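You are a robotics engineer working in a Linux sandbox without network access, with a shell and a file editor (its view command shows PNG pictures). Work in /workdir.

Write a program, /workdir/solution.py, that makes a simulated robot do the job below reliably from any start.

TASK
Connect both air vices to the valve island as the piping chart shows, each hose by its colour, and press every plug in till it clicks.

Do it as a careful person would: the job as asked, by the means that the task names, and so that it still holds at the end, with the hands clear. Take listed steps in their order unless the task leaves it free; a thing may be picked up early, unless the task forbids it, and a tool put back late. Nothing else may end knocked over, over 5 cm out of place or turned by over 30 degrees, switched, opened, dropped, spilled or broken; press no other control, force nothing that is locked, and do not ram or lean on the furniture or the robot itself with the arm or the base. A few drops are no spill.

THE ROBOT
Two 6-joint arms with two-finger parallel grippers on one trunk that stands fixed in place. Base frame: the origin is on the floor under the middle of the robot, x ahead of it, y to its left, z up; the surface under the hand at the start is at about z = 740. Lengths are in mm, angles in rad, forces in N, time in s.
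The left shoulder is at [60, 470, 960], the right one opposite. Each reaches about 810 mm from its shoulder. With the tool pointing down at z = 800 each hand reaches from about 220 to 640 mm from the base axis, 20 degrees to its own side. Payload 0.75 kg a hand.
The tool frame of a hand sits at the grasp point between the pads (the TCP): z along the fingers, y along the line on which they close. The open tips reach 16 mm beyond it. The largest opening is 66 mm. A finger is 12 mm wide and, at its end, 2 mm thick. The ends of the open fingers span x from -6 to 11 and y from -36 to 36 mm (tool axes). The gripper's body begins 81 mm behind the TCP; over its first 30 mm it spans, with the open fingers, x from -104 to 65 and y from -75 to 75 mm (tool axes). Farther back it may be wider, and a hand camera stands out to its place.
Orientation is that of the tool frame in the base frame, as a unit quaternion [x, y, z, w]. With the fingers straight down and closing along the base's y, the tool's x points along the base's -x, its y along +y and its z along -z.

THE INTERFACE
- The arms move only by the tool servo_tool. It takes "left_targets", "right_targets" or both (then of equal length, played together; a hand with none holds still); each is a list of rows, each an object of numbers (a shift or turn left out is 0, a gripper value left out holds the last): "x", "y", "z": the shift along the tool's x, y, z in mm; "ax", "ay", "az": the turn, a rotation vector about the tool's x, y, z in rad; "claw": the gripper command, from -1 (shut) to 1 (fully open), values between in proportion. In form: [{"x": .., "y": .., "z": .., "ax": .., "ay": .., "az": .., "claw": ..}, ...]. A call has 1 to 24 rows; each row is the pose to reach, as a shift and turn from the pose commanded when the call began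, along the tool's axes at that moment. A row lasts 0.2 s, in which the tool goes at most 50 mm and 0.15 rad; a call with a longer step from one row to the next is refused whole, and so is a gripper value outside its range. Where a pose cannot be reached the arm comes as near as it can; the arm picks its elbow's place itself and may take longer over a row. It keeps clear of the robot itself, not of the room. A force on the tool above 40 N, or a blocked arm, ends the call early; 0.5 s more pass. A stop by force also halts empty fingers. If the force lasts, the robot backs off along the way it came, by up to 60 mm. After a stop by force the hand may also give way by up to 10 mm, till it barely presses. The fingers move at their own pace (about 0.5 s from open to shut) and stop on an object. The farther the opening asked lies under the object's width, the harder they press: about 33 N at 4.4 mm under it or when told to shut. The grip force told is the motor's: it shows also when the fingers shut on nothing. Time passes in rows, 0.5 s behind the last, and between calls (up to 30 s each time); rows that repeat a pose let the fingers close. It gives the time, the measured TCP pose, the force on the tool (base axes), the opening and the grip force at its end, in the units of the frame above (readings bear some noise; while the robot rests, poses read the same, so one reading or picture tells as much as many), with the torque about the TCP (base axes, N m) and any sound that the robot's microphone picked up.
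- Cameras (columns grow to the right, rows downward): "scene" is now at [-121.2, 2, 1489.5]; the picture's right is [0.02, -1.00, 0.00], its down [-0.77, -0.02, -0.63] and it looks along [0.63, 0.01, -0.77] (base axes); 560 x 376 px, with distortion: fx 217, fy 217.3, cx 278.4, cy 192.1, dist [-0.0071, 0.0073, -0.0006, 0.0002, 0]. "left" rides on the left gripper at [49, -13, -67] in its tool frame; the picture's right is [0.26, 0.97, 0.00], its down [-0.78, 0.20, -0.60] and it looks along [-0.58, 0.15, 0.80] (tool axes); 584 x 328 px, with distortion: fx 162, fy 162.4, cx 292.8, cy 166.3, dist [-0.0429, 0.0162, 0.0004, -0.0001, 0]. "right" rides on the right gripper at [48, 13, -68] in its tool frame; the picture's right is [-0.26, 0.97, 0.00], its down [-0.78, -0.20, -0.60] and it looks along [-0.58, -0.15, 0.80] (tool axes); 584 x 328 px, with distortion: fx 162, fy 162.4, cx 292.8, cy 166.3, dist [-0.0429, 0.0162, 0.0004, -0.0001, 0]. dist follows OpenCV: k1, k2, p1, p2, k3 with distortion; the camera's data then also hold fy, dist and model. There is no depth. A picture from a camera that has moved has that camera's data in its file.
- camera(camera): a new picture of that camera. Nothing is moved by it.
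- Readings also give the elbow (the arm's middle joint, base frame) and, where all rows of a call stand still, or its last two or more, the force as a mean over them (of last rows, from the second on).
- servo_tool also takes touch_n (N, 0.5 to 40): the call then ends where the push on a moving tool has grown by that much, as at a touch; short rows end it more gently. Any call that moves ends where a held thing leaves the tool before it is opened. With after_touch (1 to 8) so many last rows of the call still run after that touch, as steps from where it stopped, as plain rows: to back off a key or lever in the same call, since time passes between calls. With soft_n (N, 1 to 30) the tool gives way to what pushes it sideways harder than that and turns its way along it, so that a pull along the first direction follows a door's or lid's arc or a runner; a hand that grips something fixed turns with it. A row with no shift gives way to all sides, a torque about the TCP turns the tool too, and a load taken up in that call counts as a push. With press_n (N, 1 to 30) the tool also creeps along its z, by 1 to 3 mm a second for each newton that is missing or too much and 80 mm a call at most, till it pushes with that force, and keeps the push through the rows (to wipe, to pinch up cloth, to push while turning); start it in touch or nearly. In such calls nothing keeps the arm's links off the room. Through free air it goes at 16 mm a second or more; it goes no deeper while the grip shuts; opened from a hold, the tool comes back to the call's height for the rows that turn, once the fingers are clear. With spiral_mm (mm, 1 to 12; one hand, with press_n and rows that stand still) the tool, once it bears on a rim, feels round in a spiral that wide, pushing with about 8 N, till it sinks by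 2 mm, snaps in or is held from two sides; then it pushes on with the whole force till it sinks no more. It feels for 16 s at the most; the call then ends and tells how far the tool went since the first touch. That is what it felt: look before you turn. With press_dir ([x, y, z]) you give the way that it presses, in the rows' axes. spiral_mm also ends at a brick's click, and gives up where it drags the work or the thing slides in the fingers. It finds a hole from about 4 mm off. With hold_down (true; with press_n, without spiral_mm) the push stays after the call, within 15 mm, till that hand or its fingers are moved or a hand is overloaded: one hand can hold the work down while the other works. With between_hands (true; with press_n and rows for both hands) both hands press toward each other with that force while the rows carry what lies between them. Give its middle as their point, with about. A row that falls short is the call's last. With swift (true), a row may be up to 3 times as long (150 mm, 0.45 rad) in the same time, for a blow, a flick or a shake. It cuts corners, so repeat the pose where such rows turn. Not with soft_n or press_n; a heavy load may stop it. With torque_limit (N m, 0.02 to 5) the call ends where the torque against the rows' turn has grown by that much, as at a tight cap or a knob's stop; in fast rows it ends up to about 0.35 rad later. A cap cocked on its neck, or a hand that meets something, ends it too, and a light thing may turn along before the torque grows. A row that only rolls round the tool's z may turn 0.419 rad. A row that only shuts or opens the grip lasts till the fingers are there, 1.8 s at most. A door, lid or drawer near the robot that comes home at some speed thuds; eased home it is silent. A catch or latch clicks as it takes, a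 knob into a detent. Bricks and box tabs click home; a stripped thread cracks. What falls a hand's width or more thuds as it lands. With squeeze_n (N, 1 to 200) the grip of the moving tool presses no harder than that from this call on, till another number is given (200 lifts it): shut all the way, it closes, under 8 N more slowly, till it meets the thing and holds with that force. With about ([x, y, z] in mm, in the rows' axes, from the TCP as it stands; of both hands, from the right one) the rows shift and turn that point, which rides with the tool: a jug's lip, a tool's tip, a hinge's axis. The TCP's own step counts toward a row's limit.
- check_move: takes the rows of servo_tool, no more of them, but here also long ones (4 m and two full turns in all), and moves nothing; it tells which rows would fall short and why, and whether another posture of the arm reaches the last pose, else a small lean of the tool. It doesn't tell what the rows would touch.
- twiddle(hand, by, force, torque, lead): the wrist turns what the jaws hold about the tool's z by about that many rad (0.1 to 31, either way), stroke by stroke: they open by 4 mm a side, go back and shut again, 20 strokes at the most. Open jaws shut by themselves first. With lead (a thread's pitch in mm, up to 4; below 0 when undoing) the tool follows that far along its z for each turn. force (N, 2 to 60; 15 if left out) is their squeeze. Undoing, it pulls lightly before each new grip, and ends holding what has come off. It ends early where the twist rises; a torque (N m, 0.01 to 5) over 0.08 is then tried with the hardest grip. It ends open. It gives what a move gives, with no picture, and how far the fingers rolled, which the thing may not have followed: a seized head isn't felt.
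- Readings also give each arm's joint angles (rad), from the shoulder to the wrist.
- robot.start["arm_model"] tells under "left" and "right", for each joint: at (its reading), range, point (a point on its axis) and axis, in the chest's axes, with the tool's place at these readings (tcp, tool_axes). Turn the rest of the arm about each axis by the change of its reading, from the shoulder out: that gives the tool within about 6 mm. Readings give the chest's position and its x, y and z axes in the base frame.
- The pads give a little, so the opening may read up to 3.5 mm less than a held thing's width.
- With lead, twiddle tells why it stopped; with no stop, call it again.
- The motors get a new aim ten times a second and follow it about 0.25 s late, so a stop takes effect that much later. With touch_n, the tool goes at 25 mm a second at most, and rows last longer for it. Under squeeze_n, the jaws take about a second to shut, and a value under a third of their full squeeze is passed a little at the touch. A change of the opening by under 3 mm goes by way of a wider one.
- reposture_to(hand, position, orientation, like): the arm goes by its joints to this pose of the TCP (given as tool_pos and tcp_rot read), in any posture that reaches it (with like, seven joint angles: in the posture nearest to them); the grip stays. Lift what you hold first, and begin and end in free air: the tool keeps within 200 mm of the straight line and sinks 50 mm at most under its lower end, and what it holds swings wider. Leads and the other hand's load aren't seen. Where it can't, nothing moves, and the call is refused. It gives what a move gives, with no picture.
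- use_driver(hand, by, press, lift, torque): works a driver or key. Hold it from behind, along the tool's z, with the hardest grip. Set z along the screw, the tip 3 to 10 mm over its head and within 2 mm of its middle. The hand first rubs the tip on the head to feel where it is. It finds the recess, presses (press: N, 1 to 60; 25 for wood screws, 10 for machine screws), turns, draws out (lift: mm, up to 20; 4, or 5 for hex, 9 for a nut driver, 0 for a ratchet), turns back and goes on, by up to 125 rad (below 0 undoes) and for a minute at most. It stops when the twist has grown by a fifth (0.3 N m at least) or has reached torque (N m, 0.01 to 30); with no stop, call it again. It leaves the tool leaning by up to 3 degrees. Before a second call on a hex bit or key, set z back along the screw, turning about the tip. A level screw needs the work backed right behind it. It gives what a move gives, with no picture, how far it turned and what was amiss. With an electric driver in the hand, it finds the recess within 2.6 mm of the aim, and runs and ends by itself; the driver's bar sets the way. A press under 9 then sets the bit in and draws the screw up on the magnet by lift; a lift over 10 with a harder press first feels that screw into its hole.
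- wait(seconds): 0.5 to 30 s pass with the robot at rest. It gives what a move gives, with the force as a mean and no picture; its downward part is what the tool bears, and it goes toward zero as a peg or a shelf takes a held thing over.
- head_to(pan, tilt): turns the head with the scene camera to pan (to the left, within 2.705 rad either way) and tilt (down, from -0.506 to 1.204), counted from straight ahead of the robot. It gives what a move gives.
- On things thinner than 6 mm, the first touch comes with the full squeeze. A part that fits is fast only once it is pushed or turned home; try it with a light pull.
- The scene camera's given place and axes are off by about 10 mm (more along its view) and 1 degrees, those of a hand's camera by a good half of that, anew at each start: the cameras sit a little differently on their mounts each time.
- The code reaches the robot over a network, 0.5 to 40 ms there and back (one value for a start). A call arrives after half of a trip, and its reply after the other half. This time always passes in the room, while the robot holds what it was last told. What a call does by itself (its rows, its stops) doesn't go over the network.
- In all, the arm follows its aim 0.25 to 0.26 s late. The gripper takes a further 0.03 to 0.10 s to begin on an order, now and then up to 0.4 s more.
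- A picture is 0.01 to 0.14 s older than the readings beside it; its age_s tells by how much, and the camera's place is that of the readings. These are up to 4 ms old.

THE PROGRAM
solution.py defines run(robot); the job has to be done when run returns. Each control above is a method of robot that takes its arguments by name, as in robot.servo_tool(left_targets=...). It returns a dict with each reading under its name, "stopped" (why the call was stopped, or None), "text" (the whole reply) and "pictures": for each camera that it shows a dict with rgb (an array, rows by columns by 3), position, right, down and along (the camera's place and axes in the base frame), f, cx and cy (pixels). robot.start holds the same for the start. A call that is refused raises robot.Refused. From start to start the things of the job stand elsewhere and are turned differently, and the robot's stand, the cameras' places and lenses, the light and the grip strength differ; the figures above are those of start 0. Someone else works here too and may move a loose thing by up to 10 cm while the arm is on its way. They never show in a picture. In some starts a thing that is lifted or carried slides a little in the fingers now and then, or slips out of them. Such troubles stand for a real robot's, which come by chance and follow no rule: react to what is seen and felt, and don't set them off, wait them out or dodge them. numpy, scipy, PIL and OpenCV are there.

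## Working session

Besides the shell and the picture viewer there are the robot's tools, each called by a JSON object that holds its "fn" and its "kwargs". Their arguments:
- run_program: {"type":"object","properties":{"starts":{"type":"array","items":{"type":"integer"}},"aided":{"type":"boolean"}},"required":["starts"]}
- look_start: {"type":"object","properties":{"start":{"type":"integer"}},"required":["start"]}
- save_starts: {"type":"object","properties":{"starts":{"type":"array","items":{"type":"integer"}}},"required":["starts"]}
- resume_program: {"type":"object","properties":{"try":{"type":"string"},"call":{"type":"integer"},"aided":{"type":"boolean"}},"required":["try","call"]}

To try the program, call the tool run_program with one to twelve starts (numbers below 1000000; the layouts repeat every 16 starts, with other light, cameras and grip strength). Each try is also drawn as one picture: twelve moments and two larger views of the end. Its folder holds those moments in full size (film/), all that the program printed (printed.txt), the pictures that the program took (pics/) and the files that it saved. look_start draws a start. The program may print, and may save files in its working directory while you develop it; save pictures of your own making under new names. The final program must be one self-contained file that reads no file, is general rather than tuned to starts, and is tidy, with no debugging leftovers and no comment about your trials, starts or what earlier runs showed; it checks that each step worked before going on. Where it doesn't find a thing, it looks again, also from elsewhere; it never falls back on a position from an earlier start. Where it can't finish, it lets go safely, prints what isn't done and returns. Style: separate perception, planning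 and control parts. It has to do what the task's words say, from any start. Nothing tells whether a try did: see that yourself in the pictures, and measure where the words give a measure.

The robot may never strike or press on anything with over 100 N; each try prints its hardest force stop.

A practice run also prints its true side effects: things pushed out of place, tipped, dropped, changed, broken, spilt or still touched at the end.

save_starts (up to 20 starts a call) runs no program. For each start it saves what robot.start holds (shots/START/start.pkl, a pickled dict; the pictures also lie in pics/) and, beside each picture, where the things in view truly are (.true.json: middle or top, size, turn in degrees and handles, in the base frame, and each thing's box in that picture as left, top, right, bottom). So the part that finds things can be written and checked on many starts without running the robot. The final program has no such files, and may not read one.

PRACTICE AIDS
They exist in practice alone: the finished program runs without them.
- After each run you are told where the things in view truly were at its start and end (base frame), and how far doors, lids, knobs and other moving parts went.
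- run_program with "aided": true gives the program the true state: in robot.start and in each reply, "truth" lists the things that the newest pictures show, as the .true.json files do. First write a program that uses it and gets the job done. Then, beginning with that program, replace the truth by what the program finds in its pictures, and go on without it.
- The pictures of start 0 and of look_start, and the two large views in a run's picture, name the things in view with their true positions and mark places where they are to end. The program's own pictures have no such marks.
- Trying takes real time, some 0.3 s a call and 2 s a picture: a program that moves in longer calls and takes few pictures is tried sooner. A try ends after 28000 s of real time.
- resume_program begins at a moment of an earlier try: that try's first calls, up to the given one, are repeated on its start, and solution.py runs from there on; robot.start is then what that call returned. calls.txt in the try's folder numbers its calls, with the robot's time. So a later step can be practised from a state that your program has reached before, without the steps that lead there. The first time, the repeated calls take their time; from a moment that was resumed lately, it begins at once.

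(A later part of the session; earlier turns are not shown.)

```bash
cd /workdir && cat src/h_*.py src/i_*.py
```

```text
# ======================================================================================
# Control
# ======================================================================================

class Trouble(Exception):
    """A step did not go as planned."""


class Arm:
    """Drives one arm. Postures given to it are true ones; it allows for the errors of its readings."""
    # How far each joint trails its command for friction, and how far it gives per N m.
    PLAY = rad([0.25, 1.25, 0.7, 0.4, 0.45, 0.45])
    GIVE = rad([0.15, 0.32, 0.25, 0.8, 0.55, 0.8])

    def __init__(self, robot, hand):
        self.robot, self.hand = robot, hand
        self.mount = None
        self.offsets = np.zeros(6)
        self.opening = 66.0
        self.clicked = False
        self.leads = {}
        self._read(robot.start)
        self.command = self.motors

    def calibrate(self, mount):
        self.mount, self.offsets = mount, mount.offsets

    @property
    def posture(self):
        return self.motors + self.offsets

    @property
    def pose(self):
        return forward(self.hand, self.posture)

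    def posture_for(self, tcp, axes):
        q = inverse(self.hand, tcp, axes)
        if q is None:
            raise Trouble(f'the {self.hand} arm cannot reach {tcp.round()}')
        return q

    def _read(self, reply):
        """Take in a reply; the joint readings are coarse, so the tool's pose sharpens them."""
        q = np.delete(np.array(reply[f'{self.hand}_joint angles'], float), 2)
        tcp, axes = forward(self.hand, q)
        told_axes = Rotation.from_quat(reply[f'{self.hand}_tcp_rot']).as_matrix()
        miss = np.r_[reply[f'{self.hand}_tool_pos'] - tcp, 100 * rotvec(told_axes @ axes.T)]
        slope = jacobian(self.hand, q) * np.repeat([1, 100], 3)[:, None]
        self.motors = q + np.linalg.solve(slope.T @ slope + 200 ** 2 * np.eye(6), slope.T @ miss)
        self.width = reply[f'{self.hand}_width']
        self.clicked |= any('heard' in line and ('snap' in line or 'click' in line) for line in reply['text'].splitlines())

    def _call(self, control, **arguments):
        try:
            reply = control(**arguments)
        except self.robot.Refused as refusal:
            raise Trouble(f'a move of the {self.hand} arm was refused: {refusal}') from None
        self._read(reply)
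        return reply['stopped']

    def _servo(self, commands, **options):
        """Play up to 24 postures of the motors; return why the call stopped, if it did."""
        start, axes = forward(self.hand, self.command)
        rows = []
        for q in commands:
            tcp, turned = forward(self.hand, q)
            values = np.r_[(tcp - start) @ axes, rotvec(axes.T @ turned), self.opening / 33 - 1]
            rows.append(dict(zip(('x', 'y', 'z', 'ax', 'ay', 'az', 'claw'), values.tolist())))
        stopped = self._call(self.robot.servo_tool, **{f'{self.hand}_targets': rows}, **options)
        self.command = self.motors if stopped or options else commands[-1]
        return stopped

    def _play(self, commands, shift, turn, rest=1):
        steps = subdivide(self.hand, [self.command] + list(commands), shift, turn)
        steps += [steps[-1]] * rest
        for first in range(0, len(steps), 24):
            stopped = self._servo(steps[first:first + 24])
            if stopped:
                raise Trouble(f'the {self.hand} arm was stopped: {stopped}')

    def jump(self, q):
        """Go to a posture through free air by the robot's own joint move, which also resets the command."""
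        command = q - self.offsets
        tcp, axes = forward(self.hand, command)
        stopped = self._call(self.robot.reposture_to, hand=self.hand, position=tcp.tolist(),
                             orientation=Rotation.from_matrix(axes).as_quat().tolist(),
                             like=np.insert(command, 2, 0).tolist())
        self.command = self.motors if stopped else command

    def follow(self, path, gently=False):
        self._play([q - self.offsets for q in path], *((24, 0.09) if gently else (40, 0.13)))

    def _rates(self, direction):
        """How the joints turn for a small move of the tool in a direction."""
        slope = jacobian(self.hand, self.posture) * np.repeat([1, 300], 3)[:, None]
        return slope.T @ np.linalg.solve(slope @ slope.T + 25 * np.eye(6), np.r_[direction, 0, 0, 0])

    def settle(self, q, direction, tolerance):
        """Reach a posture closely, with every joint leaning on its friction as for a move in `direction`.

        Each try backs off and comes again, so the joints trail alike and the command can lead by that much.
        """
        sense = np.where(self._rates(direction) >= 0, 1.0, -1.0)
        goal = forward(self.hand, q)[0]
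        for _ in range(6):
            aim = q - self.offsets + self.leads.get(tuple(sense), 0.7 * sense * self.PLAY)
            self._play([aim - share * sense * self.PLAY for share in (2.2, 2.2, 1.2, 0.5, 0.2, 0)], 30, 0.1)
            self.leads[tuple(sense)] = np.clip(aim - self.motors, -3 * self.PLAY - 0.01, 3 * self.PLAY + 0.01)
            if norm(self.pose[0] - goal) < tolerance:
                break
        return norm(self.pose[0] - goal)

    def advance(self, q):
        """Go on to a posture nearby with the lead that the command now has."""
        self._play([self.command + q - self.posture], 5, 0.05, rest=2)

    def set_opening(self, opening):
        self.opening = opening
        self._play([self.command], 10, 0.1, rest=2)

    def relax(self):
        """Stop pressing on whatever the hand touches."""
        self._play([self.motors], 10, 0.1)

    def feel_for_bore(self):
        """Lower the held plug and feel round in a spiral till it sinks."""
        self.clicked = False
        down = self.pose[1].T @ -UP
        self._servo([self.command] * 4, press_n=6, press_dir=down.tolist(), spiral_mm=4)

    def press_home(self):
        """Press straight down firmly, and harder till a click is heard, unless the tool goes too far."""
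        start, q, place = self.command, self.posture, self.pose[0]
        per_newton = self.GIVE * (jacobian(self.hand, q)[:3].T @ -UP) / 1000 + self._rates(-UP) / 6
        for force in (8, 14, 18, 22, 26):
            stopped = self._servo([start + force * per_newton] * 3)
            if stopped or norm(self.pose[0] - place) > STEM_DEPTH or (self.clicked and force >= 14):
                break

    def view(self, holding=False):
        picture = self.robot.camera(camera=self.hand)['pictures'][self.hand]
        view = View(self.hand, picture, self.motors, self.width, holding)
        return view.locate(self.mount or view.told_mount())


# ======================================================================================
# The job
# ======================================================================================

class Job:
    """Pipes the hoses one plug at a time: look, choose a step, take the plug, press it home."""
    ROUNDS = 30

    def __init__(self, robot):
        self.robot = robot
        self.arms = {hand: Arm(robot, hand) for hand in SIDE}
        self.head = self.bench = None
        self.views, self.filled, self.setbacks = [], set(), []
        self.trail = []

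    def scene_view(self):
        view = View('scene', self.robot.camera(camera='scene')['pictures']['scene'])
        return view.locate(self.head or view.told_mount())

    def tour(self, spots, shift=(0, 0, 0)):
        """Take a view from each spot with each hand's camera."""
        views = []
        for hand, arm in self.arms.items():
            for q in (lookout(hand, spot, shift) for spot in spots):
                if q is not None:
                    arm.follow([q])
                    views.append(arm.view())
            arm.follow([lookout(hand, PARK)])
        return views

    def survey(self):
        """Look at the rig from many sides, to calibrate the cameras and find the ports."""
        for hand, arm in self.arms.items():
            arm.jump(lookout(hand, PARK))
        self.robot.head_to(pan=0.0, tilt=0.9)
        views = [self.scene_view()]
        for shift in ((0, 0, 0), (20, 40, 20), (-20, -40, 30)):
            views += self.tour(SURVEY, shift)
            calibration = Calibration(views)
            for track in feature_tracks(views):
                calibration.add(track)
            calibration.solve((20, 8, 3, 1.2))
            rig = find_rig(calibration)
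            self.note('survey', calibration=calibration)
            if rig is not None and all(calibration.support(hand) > 100 for hand in SIDE):
                break
        else:
            raise Trouble('the ports were not found')
        self.head = calibration.mount('scene')
        for hand, arm in self.arms.items():
            arm.calibrate(calibration.mount(hand))
        self.bench = Bench(rig, [], [])

    def look(self, thoroughly):
        """Find the plugs and hoses anew, from further spots too if anything is in doubt."""
        rig = self.bench.rig
        self.views = [self.scene_view()] + self.tour(LOOKOUTS)
        if not thoroughly and all(shows_plug(self.views, rig, port) for port in self.filled):
            self.bench = see_bench(self.views, rig, self.filled)
            if self.bench.is_clear():
                return
        self.views += self.tour(MORE_LOOKOUTS)
        self.filled = {port for port in self.filled if shows_plug(self.views, rig, port)}
        self.bench = see_bench(self.views, rig, self.filled)

    def go(self, arm, goal, obstacles):
        arm.follow(route(arm.hand, arm.posture, goal, obstacles, arm.opening))

    def park(self, arm):
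        """Rise first, since a hose that was just moved may now stand beside the hand."""
        park = lookout(arm.hand, PARK)
        arm.follow(rising_path(arm.hand, arm.posture))
        self.go(arm, park, Obstacles(self.bench))
        arm.opening = 66.0
        arm.follow([park])
        arm.jump(park)

    def aim(self, plug, grip, views, obstacles):
        """Measure the plug again with a new close view, and adjust the grip."""
        plug, _, match = fit_plug(views, plug, 4 * np.eye(3), 0.15 * np.eye(3))
        reversed_match = fit_plug(views, replace(plug, axis=-plug.axis), 4 * np.eye(3), 0.15 * np.eye(3))[2]
        self.note('aim', plug=plug, match=match, other=reversed_match)
        if match < max(0.6, reversed_match - 0.03):
            raise Trouble('the plug does not lie as it was seen')
        plug = laid_down(plug)
        grip = adjusted_grip(grip, plug, obstacles)
        if grip is None:
            raise Trouble('the plug cannot be gripped as it lies')
        return plug, grip

    def approach(self, arm, step):
        """Bring the open hand near a step's plug, checking on the way; return the plug and the grip as they then are."""
        plug, grip = step.plug, step.grip
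        obstacles, all_round = Obstacles(self.bench, plug), Obstacles(self.bench)
        if not grip.on_hose:
            self.go(arm, side_view(grip, plug, all_round), all_round)
            self.views.append(arm.view())
            plug, grip = self.aim(plug, grip, self.views, obstacles)
        arm.opening = grip.opening
        self.go(arm, arm.posture_for(*grip.pose(STAND_OFF)), obstacles)
        if not grip.on_hose:
            arm.settle(arm.posture_for(*grip.pose(25)), -grip.lift, 6.0)
            self.views.append(arm.view())
            plug, grip = self.aim(plug, grip, self.views, obstacles)
        return plug, grip

    def take(self, arm, plug, grip):
        """Grip and lift a plug; return it in tool axes."""
        arm.settle(arm.posture_for(*grip.pose(20)), -grip.lift, 1.0)
        arm.advance(arm.posture_for(*grip.pose(-2 if grip.reach < FULL_REACH else 0)))
        self.note('down', arm=arm, grip=grip)
        arm.set_opening(0.0)
        tcp, axes = arm.pose
        held = Plug(plug.colour, (plug.middle - tcp) @ axes * (1, 0, 1), unit(plug.axis @ axes * (1, 0, 1)))
        self.note('shut', arm=arm, held=held)
        thinnest, thickest = (2, 2 * HOSE_RADIUS + 1) if grip.on_hose else (HELD_WIDTHS[0] - 1, HELD_WIDTHS[1] + 0.9)
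        if not thinnest < arm.width < thickest:
            raise Trouble(f'the fingers shut to {arm.width} mm, so the grip has missed')
        self.trail = [arm.posture_for(*grip.pose(away)) for away in (4, 25, STAND_OFF)]
        arm.follow(self.trail[1:], gently=True)
        return held

    def carry(self, arm, path):
        if path is None:
            raise Trouble('there is no way on with this grip')
        self.trail += path
        arm.follow(path, gently=True)

    def check_hold(self, arm, gripped):
        """Measure how the plug now sits between the fingers; return that and the view.

        A plug that has swung round there looks shorter, and so seems to lie far from where it was gripped.
        """
        if arm.width < HELD_WIDTHS[0] - 2:
            raise Trouble('the plug has slipped out of the fingers')
        view = arm.view(holding=True)
        held, match = fit_held_plug(view, gripped)
        self.note('hold', arm=arm, held=held, match=match)
        if match < 0.5 or norm(held.middle - gripped.middle) > 9.5:
            raise Trouble('the plug does not sit in the fingers as it should')
        return held, view

    def line_up(self, arm, step, gripped, back):
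        """Hover `back` before the port's mouth, measuring plug and port on the way down; return both."""
        ports, held, views = self.bench.rig.ports, gripped, []
        for height in (30, 15):
            arm.settle(arm.posture_for(*port_pose(held, ports[step.port], step.heading, height)), -UP, 4.0)
            held, view = self.check_hold(arm, gripped)
            views.append(view)
        mouth = ports[step.port] + row_offset(views, [ports[port] for port in ports if port not in self.filled])
        self.note('mouth', port=step.port, mouth=mouth)
        arm.settle(arm.posture_for(*port_pose(held, mouth, step.heading, 6, back)), -UP, 0.7)
        self.note('over', arm=arm, held=held, mouth=mouth)
        return held, mouth

    def insert(self, arm, step, grip, gripped):
        """Carry the held plug to its port, feel for the bore, and press it in till it clicks.

        The plug's distance from the camera is the least sure, so a new try aims farther or nearer.
        """
        self.carry(arm, carry_path(arm.hand, grip.pose(STAND_OFF), gripped, self.bench.rig.ports[step.port], step.heading,
                                   step.far_plug, Obstacles(self.bench, step.plug, step.port, step.hose)))
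        back = 0.5
        for _ in range(3):
            held, mouth = self.line_up(arm, step, gripped, back)
            arm.feel_for_bore()
            self.note('felt', arm=arm, held=held, mouth=mouth)
            tcp, axes = arm.pose
            ahead, aside, height = (tcp + axes @ held.tip - mouth) @ rot_z(step.heading)
            if arm.clicked or (np.hypot(ahead, aside) < 8 and 3 < -height < STEM_DEPTH + 4):
                arm.press_home()
                self.note('pressed', arm=arm, held=held, mouth=mouth)
            if arm.clicked:
                break
            fell_short = ahead < -6 and height < -3
            back += -5 if fell_short else 4
            tcp, axes = arm.pose
            arm.follow([arm.posture_for(tcp + 25 * UP, axes),
                        arm.posture_for(*port_pose(held, mouth, step.heading, HOVER))], gently=True)
        else:
            raise Trouble('the plug did not click home')
        self.filled.add(step.port)
        self.trail = []
        print(f'A {held.colour} plug has clicked into {step.port}.')
        arm.relax()
        arm.set_opening(RELEASE_OPENING)
        tcp, axes = arm.pose
        way_out = [(tcp - 25 * axes[:, 2], axes), port_pose(held, mouth, step.heading, 25, 50),
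                   port_pose(held, mouth, step.heading, HOVER, 90)]
        arm.follow([arm.posture_for(*pose) for pose in way_out], gently=True)

    def shift(self, arm, step, plug, grip):
        """Lay the lifted plug down at its new place."""
        path = shift_path(grip, plug, step.place, Obstacles(self.bench, step.plug, carried=step.hose))
        self.carry(arm, path)
        self.trail = []
        arm.set_opening(grip.opening)
        arm.follow(path[:-5:-1])

    def let_go(self, arm):
        """Take what the hand still holds back along its trail to where it lay, and open the fingers."""
        trail, self.trail = self.trail, []
        try:
            arm.relax()
            if trail and arm.width > 2:
                nearest = np.argmin([norm(forward(arm.hand, q)[0] - arm.pose[0]) for q in trail])
                arm.follow(trail[nearest::-1], gently=True)
        except Trouble as trouble:
            print(f'Setback: {trouble}.')
        arm.set_opening(max(arm.opening, RELEASE_OPENING))

    def do(self, step):
        """Carry out a step and park the hand; return whether the step went as planned."""
        arm, done = self.arms[step.grip.hand], True
        try:
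            plug, grip = self.approach(arm, step)
            held = self.take(arm, plug, grip)
            if step.port:
                self.insert(arm, step, grip, held)
            else:
                self.shift(arm, step, plug, grip)
        except Trouble as trouble:
            print(f'Setback: {trouble}.')
            self.setbacks.append(step)
            self.let_go(arm)
            done = False
        self.park(arm)
        return done

    def pipe(self):
        """Work till every port is seen filled, or till nothing more can be done."""
        smooth, idle = True, 0
        for _ in range(self.ROUNDS):
            try:
                if not smooth:
                    for arm in self.arms.values():
                        self.park(arm)
                self.look(thoroughly=not smooth)
                self.note('look')
                if len(self.filled) == len(PORTS):
                    return
                step = Planner(self.bench, self.setbacks).next_step()
                self.note('step', step=step)
                idle = idle + 1 if step is None else 0
                if idle > 2:
                    return
                smooth = step is not None and self.do(step)
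            except Trouble as trouble:
                print(f'Setback: {trouble}.')
                smooth = False

    def report(self):
        missing = [f'{a} to {b} ({colour})' for a, b, colour in PIPING if not {a, b} <= self.filled]
        print('Not done: ' + ', '.join(missing) + '.' if missing else 'All four hoses are connected.')


def run(robot):
    job = Job(robot)
    try:
        job.survey()
        job.pipe()
    except Trouble as trouble:
        print(f'Stopped: {trouble}.')
    job.report()
```

```bash
cd /workdir && cat src/c_*.py src/d_*.py
```

```text
# ======================================================================================
# Perception: the row of ports
# ======================================================================================

@dataclass
class Rig:
    """The vices and the valve island: the middle of their row, its axes, and each port's mouth."""
    middle: np.ndarray
    axes: np.ndarray
    ports: dict


def mouth_pattern(step):
    """A port's mouth from above, a bright ring round a dark bore, and the disc that it covers."""
    half = int(10 / step)
    radius = np.hypot(*np.mgrid[-half:half + 1, -half:half + 1]) * step
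    return np.clip((radius - 4) / 1.5 + 0.5, 0, 1).astype(np.float32), (radius < 10).astype(np.float32)


def mouth_scores(image, step):
    """How well a port's mouth fits at each pixel of a plan view, discounting faint patterns."""
    pattern, disc = mouth_pattern(step)
    pattern = (pattern - np.average(pattern, weights=disc)) * disc
    image = np.log(image.astype(np.float32) + 12)
    mean, square = (cv2.filter2D(values, -1, disc / disc.sum()) for values in (image, image * image))
    match = cv2.filter2D(image, -1, pattern / np.sqrt(np.sum(pattern ** 2) * disc.sum()))
    return match / np.sqrt(np.maximum(square - mean * mean, 0) + 0.07 ** 2)


def plan_view(views, xs, ys, z):
    """The grey picture of a level plane, blended from the views that see it best."""
    points = np.stack(np.broadcast_arrays(xs[:, None], ys[None], z), -1).astype(np.float32)
    total, weights = 0.0, 1e-12
    for view in views:
        values, seen = view.sample(view.rgb.mean(2, dtype=np.float32), points)
        distance = norm(points - view.place)
        weight = seen * np.maximum((view.place[2] - z) / distance, 0) ** 4 * (200 / distance) ** 3
        total, weights = total + weight * values, weights + weight
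    return total / weights


def find_row(views):
    """Middle and axes of the row that fits all eight ports best, and the mean score of the fit."""
    step = 1.25
    xs, ys = np.arange(400, 700, step), np.arange(-560, 640, step)
    scores = {z: cv2.dilate(mouth_scores(plan_view(views, xs, ys, z), step), np.ones((3, 3)))
              for z in {z for _, z in PORTS.values()}}
    best = (-1.0, None, None)
    for turn in rad(np.arange(-15, 15.1, 0.25)):
        total = sum(np.roll(scores[z], (round(along * np.sin(turn) / step), round(-along * np.cos(turn) / step)), (0, 1))
                    for along, z in PORTS.values())
        total = cv2.blur(total, (3, 3))
        i, j = np.unravel_index(total.argmax(), total.shape)
        if total[i, j] / len(PORTS) > best[0]:
            best = (total[i, j] / len(PORTS), np.array([xs[i], ys[j], TABLE_Z]), rot_z(turn))
    return best


def spot_mouth(view, guess, reach):
    """The place of a port's mouth within `reach` of the guess, on its level, as this view sees it."""
    step = 0.5
    span = np.arange(-reach - 10, reach + 10.1, step)
    offsets = np.stack(np.broadcast_arrays(span[:, None], span[None], 0.0), -1)
    values, seen = view.sample(view.rgb.mean(2, dtype=np.float32), guess + offsets)
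    usable = cv2.erode(seen.astype(np.uint8), mouth_pattern(step)[1].astype(np.uint8)) > 0
    scores = np.where(usable & (norm(offsets) <= reach), mouth_scores(values, step), -1)
    i, j = np.unravel_index(scores.argmax(), scores.shape)
    around = scores[i - 1:i + 2, j - 1:j + 2]
    if around.size < 9 or around.min() < 0:
        return None, 0.0
    nudge = [(a - c) / min(2 * (a - 2 * b + c), -1e-9) for a, b, c in (around[:, 1], around[1])]
    return guess + offsets[i, j] + step * np.r_[nudge, 0], float(scores[i, j])


def row_offset(views, mouths):
    """How far these open ports lie from where they were, as close views show them; none where they tell nothing."""
    normal, pull = np.diag(np.array([2.0, 2.0, 1.0]) ** -2), np.zeros(3)
    for view, mouth in itertools.product(views, mouths):
        sight = mouth - view.place
        spot, fit = spot_mouth(view, mouth, 8) if norm(sight) < 170 and unit(sight)[2] < -0.27 else (None, 0.0)
        if fit > 0.65:
            across = (np.eye(3) - np.outer(unit(sight), unit(sight))) / (0.004 * norm(sight)) ** 2
            normal, pull = normal + across, pull + across @ (spot - mouth)
    return np.linalg.solve(normal, pull)


def find_rig(calibration):
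    """Find the ports, and sharpen the calibration with them. None if the row isn't seen."""
    views = [view for view in calibration.views if view.name in SIDE]
    score, middle, axes = find_row(views)
    if score < 0.4:
        return None
    first = len(calibration.points)
    for along, z in PORTS.values():
        guess = middle + along * axes[:, 1] + (z - TABLE_Z) * UP
        track = []
        for k, view in enumerate(calibration.views):
            offset = view.place - guess
            if view.name in SIDE and norm(offset) < 330 and offset[2] > 0.45 * norm(offset):
                spot, fit = spot_mouth(view, guess, 7)
                if fit > 0.55:
                    track.append((k, *view.normalised(view.project(spot))[0]))
        calibration.add_landmark(track, guess)
    calibration.solve((4, 2, 1.2))
    seen = np.bincount(calibration.sightings[calibration.misses < 1.2, 1].astype(int), minlength=first + len(PORTS))
    return fit_row(calibration.points[first:], seen[first:] >= 2)


def fit_row(points, sure):
    """The rig whose ports lie nearest to those of the measured points that are sure."""
    along, z = np.array(list(PORTS.values())).T
    if sure.sum() < 5:
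        return None
    direction, middle = np.polyfit(along[sure], points[sure, :2], 1)
    axes = rot_z(np.arctan2(-direction[0], direction[1]))
    places = np.column_stack([middle + along[:, None] * direction, z])
    return Rig(np.r_[middle, TABLE_Z], axes, dict(zip(PORTS, places)))


# ======================================================================================
# Perception: plugs and hoses
# ======================================================================================

STUB = 50.0


@dataclass
class Plug:
    """A plug's middle and the direction of its stem, the port that it sits in, and how doubtful its sighting is."""
    colour: str
    middle: np.ndarray
    axis: np.ndarray
    port: str = None
    doubt: float = 0.0

    @property
    def tip(self):
        return self.middle + PLUG_HALF * self.axis

    @property
    def tail(self):
        return self.middle - PLUG_HALF * self.axis


@dataclass
class Hose:
    """Two plugs and the course of the hose from the first to the second."""
    plugs: tuple
    course: np.ndarray
    fit: float

    @property
    def merit(self):
        return self.fit - sum(plug.doubt for plug in self.plugs)

    def lies_on(self, other):
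        """Whether it crosses the other hose and is the upper one there."""
        own, others = (np.vstack([hose.plugs[0].tip, hose.plugs[0].middle, hose.course, hose.plugs[1].middle,
                                  hose.plugs[1].tip]) for hose in (self, other))
        gaps = norm(own[:, None, :2] - others[:, :2])
        i, j = np.unravel_index(gaps.argmin(), gaps.shape)
        return gaps[i, j] < 10 and own[max(i - 3, 0):i + 4, 2].mean() > others[max(j - 3, 0):j + 4, 2].mean() + 1


def sphere_directions(count):
    k = np.arange(count) + 0.5
    z = 1 - 2 * k / count
    turn = k * np.pi * (3 - np.sqrt(5))
    return np.column_stack([np.sqrt(1 - z * z) * np.cos(turn), np.sqrt(1 - z * z) * np.sin(turn), z])


def mean_over_views(views, images, points, doubt=0.3):
    """The images' mean value at the points; sharper views count for more, and `doubt` as zero."""
    total, weights = 0.0, doubt
    for view, image in zip(views, images):
        values, seen = view.sample(image, points)
        weight = seen * np.clip(view.focal[0] / np.maximum(view.depth(points), 50), 0.4, 1.0)
        total, weights = total + weight * values, weights + weight
    return total / weights


def outside_rod(origin, rays, middle, axis, span, radius):
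    """How far each ray passes outside a round rod, in mm; below zero where it hits it."""
    centre = middle + axis * (span[0] + span[1]) / 2 - origin
    slant = rays @ axis
    broadside = np.sqrt(np.maximum(1 - slant ** 2, 1e-4))
    along = np.abs(centre @ axis - (rays @ centre) * slant) / broadside
    across = np.abs(rays @ np.cross(axis, centre)) / broadside
    cap = np.abs(slant) * np.sqrt(np.maximum(radius ** 2 - across ** 2, 0))
    return np.maximum(across - radius, along - broadside * (span[1] - span[0]) / 2 - cap)


class PlugWindow:
    """The pixels of one view round a plug, to be compared with the plug's outline."""

    def __init__(self, view, plug, margin, nudge):
        self.view = view
        self.grain = view.depth(plug.middle) / view.focal[0]
        self.sideways = frame(plug.middle - view.place, view.axes[:, 0])[:, :2]
        middle = plug.middle + self.sideways @ nudge[:2]
        corners = view.project(middle + (STUB + margin) * sphere_directions(30))
        low = np.clip(corners.min(0), 1, view.size - 1).astype(int)
        high = np.clip(corners.max(0), 1, view.size - 1).astype(int)
        stride = max(int(0.9 / self.grain), 1)
        u, v = np.mgrid[low[0]:high[0]:stride, low[1]:high[1]:stride].reshape(2, -1)
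        self.rays, self.tint = np.zeros((0, 3)), np.zeros(0)
        if len(u) == 0:
            return
        rays = view.rays(np.column_stack([u, v]))

        def outside(span, radius):
            return outside_rod(view.place, rays, middle, plug.axis, span, radius)

        body = outside(PLUG_BODY, PLUG_RADIUS)
        metal = np.minimum(outside((PLUG_BODY[1], PLUG_HALF), 3.0), outside((-PLUG_HALF, PLUG_BODY[0]), 4.0))
        beside_stub = outside((-STUB + 6, PLUG_BODY[0]), HOSE_RADIUS + margin) < 0
        in_sight = (view.clear()[v, u] > 0) & (view.cover(plug.colour)[v, u] < 0.4)
        keep = ((body < margin) | beside_stub) & in_sight & ((metal > 0) | (margin > 6))
        self.rays, self.tint = rays[keep], view.tint(plug.colour)[v[keep], u[keep]]
        if len(self.tint):
            self.tint = np.minimum(self.tint / np.clip(np.percentile(self.tint, 90), 0.55, 1.0), 1)

    def outline(self, middle, axis, nudge, softness):
        """How much of each pixel the plug's body and the hose's end would fill.

        `nudge` is this view's own error: a shift across the sight line and a swelling of the outline.
        """
        origin = self.view.place - self.sideways @ nudge[:2]
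        body = outside_rod(origin, self.rays, middle, axis, PLUG_BODY, PLUG_RADIUS)
        hose = outside_rod(origin, self.rays, middle, axis, (-STUB - 10, -PLUG_HALF), HOSE_RADIUS)
        blur = max(0.55 * self.grain, softness)
        return 0.5 - 0.5 * np.tanh((np.minimum(body, hose) - nudge[2]) / (2 * blur))


def fit_plug(views, plug, shift_spread, turn_spread, slack=None):
    """Fit a plug's outline to the views; return it and how well it matches, in all and in the last view.

    The spreads are 3 x 3 matrices whose columns span the error that the guess may have.
    `slack` tells for each view how far its sight line may be off, in mm.
    """
    slack = [0.4 + 0.003 * norm(plug.middle - view.place) for view in views] if slack is None else slack
    facing = [k for k, view in enumerate(views) if view.depth(plug.middle) > max(40, 0.4 * norm(plug.middle - view.place))]
    slack = np.column_stack([slack, slack, np.full(len(views), 0.6)])
    x = np.zeros(6 + 3 * len(views))

    def pose(y):
        return plug.middle + shift_spread @ y[:3], rot(turn_spread @ y[3:6]) @ plug.axis

    for softness, margin in ((1.0, 9.0), (0.5, 5.0), (0.25, 4.0)):
        current = Plug(plug.colour, *pose(x))
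        windows = {k: PlugWindow(views[k], current, margin, slack[k] * x[6 + 3 * k:][:3]) for k in facing}
        windows = {k: w for k, w in windows.items() if len(w.tint) > 12 and w.tint.max() > 0.5}
        for _ in range(5):
            normal, pull, both, either = np.eye(len(x)), x.copy(), np.zeros(len(views)), np.full(len(views), 0.1)
            for k, window in windows.items():
                own = np.r_[0:6, 6 + 3 * k:9 + 3 * k]
                trials = x[own] + np.vstack([np.zeros(9), 0.01 * np.eye(9)])
                fills = np.array([window.outline(*pose(y), slack[k] * y[6:], softness) for y in trials])
                slope, miss = (fills[1:] - fills[0]) / 0.01, fills[0] - window.tint
                normal[np.ix_(own, own)] += 2 * slope @ slope.T
                pull[own] += 2 * slope @ miss
                both[k] += np.minimum(fills[0], window.tint).sum()
                either[k] += np.maximum(fills[0], window.tint).sum()
            change = np.linalg.solve(normal, pull)
            x = x - change / max(1.0, np.abs(change).max() / 0.6)
    return Plug(plug.colour, *pose(x)), both.sum() / either.sum(), both[-1] / either[-1]


def edge_offset(view, plug, station, outward, spots, heights):
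    """How far along a held plug the edge of its colour is seen from where it should be, in mm.

    The edge runs through `spots` across the plug at `heights` toward the camera, and faces `outward` (1 or -1).
    """
    across = frame(plug.axis, view.tool[1][:, 1])[:, 0]
    side = np.cross(across, plug.axis)
    side *= np.sign(side @ (view.place - plug.middle))
    steps = outward * np.arange(-3, 3.01, 0.1)
    rim = plug.middle + station * plug.axis + spots[:, None] * across + heights[:, None] * side
    chroma = np.subtract(view.rgb[..., 2], view.rgb[..., 0], dtype=np.float32) * (1 if plug.colour == 'blue' else -1)
    profiles, _ = view.sample(chroma, rim[:, None] + steps[:, None] * plug.axis)
    inside = np.maximum(profiles[:, :15].mean(1, keepdims=True), 20)
    fill = np.clip(profiles / inside, 0, 1.2)
    drop = -np.gradient(cv2.GaussianBlur(fill, (0, 1), 3).sum(0))
    around = drop[6:-6].argmax() + np.arange(13)
    return np.average(steps[around], weights=np.maximum(drop[around] - 0.6 * drop[around[6]], 1e-9))


def fit_held_plug(view, held):
    """Measure a plug between the fingers, in tool axes; return it and how well it matches.

    It can slide along itself. It can also roll toward the fingertips, which is nearly along the line of
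    sight and shows only in its length: that of its body, and that up to the hose, which blur doesn't alter.
    """
    tcp, axes = view.tool
    plug = Plug(held.colour, tcp + axes @ held.middle, axes @ held.axis)
    plug, match, _ = fit_plug([view], plug, np.outer(plug.axis, (4, 0, 0)), np.zeros((3, 3)), slack=[0.5])
    spots = np.arange(-6.5, 6.6, 0.5)
    if view.opening < np.mean(HELD_WIDTHS):
        heights = PLUG_CORNER - np.abs(spots) * np.tan(rad(30))
    else:
        heights = np.minimum((PLUG_CORNER - np.abs(spots)) * np.tan(rad(60)), PLUG_FLAT)
    for _ in range(4):
        back, front = (edge_offset(view, plug, end, np.sign(end), spots, heights) for end in PLUG_BODY)
        hose = edge_offset(view, plug, COLLAR_END, 1, 0.3 * spots, np.full(len(spots), 3.3))
        stretch = 0.3 * (front - back) / np.ptp(PLUG_BODY) + 0.7 * (front - hose) / (PLUG_BODY[1] - COLLAR_END)
        middle = plug.middle + (front + back) / 2 * plug.axis
        sight = axes @ ((middle - view.place) @ axes * (1, 0, 1))
        plug = replace(plug, middle=middle - (norm(sight) - PLUG_FLAT) * stretch / (1 + stretch) * unit(sight))
    return replace(held, middle=(plug.middle - tcp) @ axes), match


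def laid_down(plug):
    """The plug as it must lie, given that the table bears it."""
    if plug.middle[2] < TABLE_Z + 13 and abs(plug.axis[2]) < 0.2:
        return Plug(plug.colour, np.r_[plug.middle[:2], TABLE_Z + 8], unit(plug.axis * (1, 1, 0)))
    return Plug(plug.colour, plug.middle + max(TABLE_Z + 8 - plug.middle[2], 0) * UP, plug.axis)


def guess_poses(views, colour, near):
    """Rough poses for a plug near this place: a thick body with a thin hose behind it.

    Where another hose passes its stem it may as well point the other way, which gives a second pose.
    """
    middles = near + 4.0 * np.array(list(itertools.product((-1, 0, 1), repeat=3)))
    middles = middles[middles[:, 2] > TABLE_Z + 2]
    axes = sphere_directions(700)
    axes = axes[(axes[:, 2] < 0.4) & (near[2] - 45 * axes[:, 2] > TABLE_Z)]

    def along(images, stations):
        points = middles[:, None] + np.reshape(stations, (-1, 1, 1, 1)) * axes
        return mean_over_views(views, images, points.astype(np.float32)).mean(0)

    tints = [view.tint(colour) for view in views]
    ridges = [np.maximum(view.ridge(colour), 0.4 * view.cover(colour)) for view in views]
    score = 1.5 * along(ridges, [-29, -36, -43, -50]) + along(tints, [-11, -1, 8]) - 0.7 * along(tints, [17, 24])
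    score *= middles[:, 2:] + PLUG_HALF * axes[:, 2] > TABLE_Z - 3
    turned = score * (axes @ axes[score.max(0).argmax()] < 0)
    places = [np.unravel_index(part.argmax(), part.shape) for part in (score, turned) if part.max() >= 0.75 * score.max()]
    return [Plug(colour, middles[i], axes[j]) for i, j in places]


def plug_support(view, thickness, points):
    """Per point, how much this view's blob there is as thick as a plug, and the view's weight."""
    values, seen = view.sample(thickness, points)
    scale = view.focal[0] / np.maximum(view.depth(points), 50)
    radius = values / scale
    return np.clip((radius - 3.2) / 2.5, 0, 1) * (radius < 16), seen * np.clip(scale, 0.4, 1.0)


def find_plugs(views, colour, known, top):
    """The loose plugs of one colour below the height `top`, apart from the known ones; each a list of its possible poses."""
    grid = np.mgrid[170:680:5, -590:595:5, TABLE_Z + 8:top:5].reshape(3, -1).T.astype(np.float32)
    blobs = [(cv2.resize(view.tint(colour), None, fx=2, fy=2) > 0.5).astype(np.uint8) for view in views]
    thickness = [cv2.dilate(cv2.distanceTransform(blob, cv2.DIST_L2, 5), np.ones((5, 5)))[::2, ::2] / 2 for blob in blobs]
    supports = [plug_support(view, np.ascontiguousarray(t), grid) for view, t in zip(views, thickness)]
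    support, weight = (np.array(part, np.float32) for part in zip(*supports))
    alive = (support > 0.3).sum(0) >= 2
    grid, support, weight = grid[alive], support[:, alive], weight[:, alive]

    def explain(plug):
        for k, view in enumerate(views):
            rays = unit(grid - view.place)
            support[k, outside_rod(view.place, rays, plug.middle, plug.axis, PLUG_BODY, PLUG_RADIUS) < 4] *= 0.3
        support[:, norm(grid - plug.middle) < 16] = 0

    for plug in known:
        explain(plug)
    found = []
    for _ in range(12):
        score = (support * weight).sum(0) / (weight.sum(0) + 0.4)
        if len(found) + len(known) >= 6 or len(score) == 0 or score.max() < 0.42:
            break
        peak = grid[score.argmax()]
        near = (norm(grid - peak) < 11) & (score > 0.8 * score.max())
        fits = [fit_plug(views, guess, 4 * np.eye(3), 0.15 * np.eye(3))[:2]
                for guess in guess_poses(views, colour, grid[near].mean(0).astype(float))]
        poses = [replace(laid_down(plug), doubt=0.5 * max(0.85 - match, 0))
                 for plug, match in sorted(fits, key=lambda fit: -fit[1]) if match > 0.5]
        support[:, norm(grid - peak) < 12] = 0
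        if poses and all(norm(poses[0].middle - other.middle) > 13 for other in known + sum(found, [])):
            found.append(poses)
            explain(poses[0])
    return found


def trace_hose(views, ridges, start, ends):
    """Follow the hose from a plug; for each possible far plug, the best course and its fit."""
    step = 10.0
    count = int(HOSE_LENGTH / step)
    turns = np.array([[0, 0]] + [[bend * np.cos(a), bend * np.sin(a)] for bend, n in ((0.14, 6), (0.3, 10), (0.5, 12))
                                 for a in np.arange(n) * 2 * np.pi / n])
    points = start.tail + np.r_[np.zeros((1, 3)), 2.5 * np.eye(3), -2.5 * np.eye(3)]
    headings, scores, courses = np.tile(-start.axis, (len(points), 1)), np.zeros(len(points)), points[:, None]
    results = [(-np.inf, None)] * len(ends)
    for k in range(1, count + 3):
        side = unit(np.cross(headings, [0.48, 0.05, 0.87]))
        ahead = unit(headings[:, None] + turns[:, :1] * side[:, None] + turns[:, 1:] * np.cross(headings, side)[:, None])
        reached = points[:, None] + step * ahead
        probes = np.stack([reached, reached - ahead * step / 2])
        gain = mean_over_views(views, ridges, probes, 0.15).mean(0) - 0.9 * np.sum(turns ** 2, 1)
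        total = (scores[:, None] + gain - 0.3 * np.maximum(TABLE_Z - 1 - reached[..., 2], 0)).ravel()
        reached, ahead = reached.reshape(-1, 3), ahead.reshape(-1, 3)
        order = np.argsort(-total)[:3000]
        cells = np.round(np.column_stack([reached[order] / 4, ahead[order] * 2.5]) + 500) @ 1000.0 ** np.arange(-2, 4)
        keep = order[np.sort(np.unique(cells, return_index=True)[1])[:250]]
        points, headings, scores = reached[keep], ahead[keep], total[keep]
        courses = np.concatenate([courses[keep // len(turns)], points[:, None]], 1)
        for n, end in enumerate(ends) if k >= count - 3 else ():
            fits = (scores - 0.25 * norm(points - end.tail) - 2 * norm(headings - end.axis) ** 2) / k
            if fits.max() > results[n][0]:
                results[n] = (float(fits.max()), courses[fits.argmax()])
    return results


def find_hoses(views, colour, plugs):
    """Pair the plugs of one colour, each given by its possible poses, into at most two hoses."""
    ridges = [np.maximum(view.ridge(colour), 0.5 * view.tint(colour)) for view in views]
    poses = [(k, pose) for k, own in enumerate(plugs) for pose in own]
    best = {}
    for i, start in poses:
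        ends = [(j, end) for j, end in poses if j != i and norm(end.tail - start.tail) < HOSE_LENGTH + 15]
        traces = trace_hose(views, ridges, start, [end for _, end in ends]) if ends else []
        for (j, end), (fit, course) in zip(ends, traces):
            pair, hose = frozenset((i, j)), Hose((start, end), course, fit)
            if fit > 0.15 and (pair not in best or hose.merit > best[pair].merit):
                best[pair] = hose
    choices = [[pair] for pair in best] + [list(two) for two in itertools.combinations(best, 2) if not two[0] & two[1]]
    return [best[pair] for pair in max(choices, key=lambda pairs: sum(best[p].merit for p in pairs), default=[])]


@dataclass
class Bench:
    """The rig, and the plugs and hoses as they were last seen."""
    rig: Rig
    plugs: list
    hoses: list

    @property
    def filled(self):
        return {plug.port for plug in self.plugs if plug.port}

    @property
    def unfinished(self):
        return [hose for hose in self.hoses if not all(plug.port for plug in hose.plugs)]

    def is_clear(self):
        """Whether a hose is plainly seen for each connection that is still to be made."""
        return sum(hose.fit > 0.45 for hose in self.unfinished) == sum(not {a, b} <= self.filled for a, b, _ in PIPING)

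    def open_ports(self, colour):
        """The ports of those connections of a colour that are not begun."""
        return [port for *pair, own in PIPING if own == colour and not self.filled & set(pair) for port in pair]


def seated_plug(rig, port):
    colour = next(colour for *pair, colour in PIPING if port in pair)
    return Plug(colour, rig.ports[port] + (PLUG_HALF - STEM_DEPTH) * UP, -UP, port)


def shows_plug(views, rig, port):
    """Whether the views show a plug of the right colour in a port."""
    plug = seated_plug(rig, port)
    return mean_over_views(views, [view.tint(plug.colour) for view in views], plug.middle[None])[0] > 0.3


def see_bench(views, rig, filled):
    """Find the loose plugs and all hoses, given which ports are filled."""
    bench = Bench(rig, [], [])
    for colour in COLOURS:
        pairs = [[seated_plug(rig, port) for port in pair if port in filled] for *pair, own in PIPING if own == colour]
        seated = sum(pairs, [])
        loose = find_plugs(views, colour, seated, 880) if len(seated) < 4 else []
        hoses = find_hoses(views, colour, [pair for pair in pairs if len(pair) == 1] + loose)
        hoses = sorted(hoses, key=lambda hose: -hose.merit)[:sum(len(pair) < 2 for pair in pairs)]
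        bench.plugs += seated + [plug for hose in hoses for plug in hose.plugs if plug.port is None]
        bench.hoses += hoses + [hose for pair in pairs if len(pair) == 2
                                for hose in find_hoses(views, colour, [[plug] for plug in pair])]
    return bench
```

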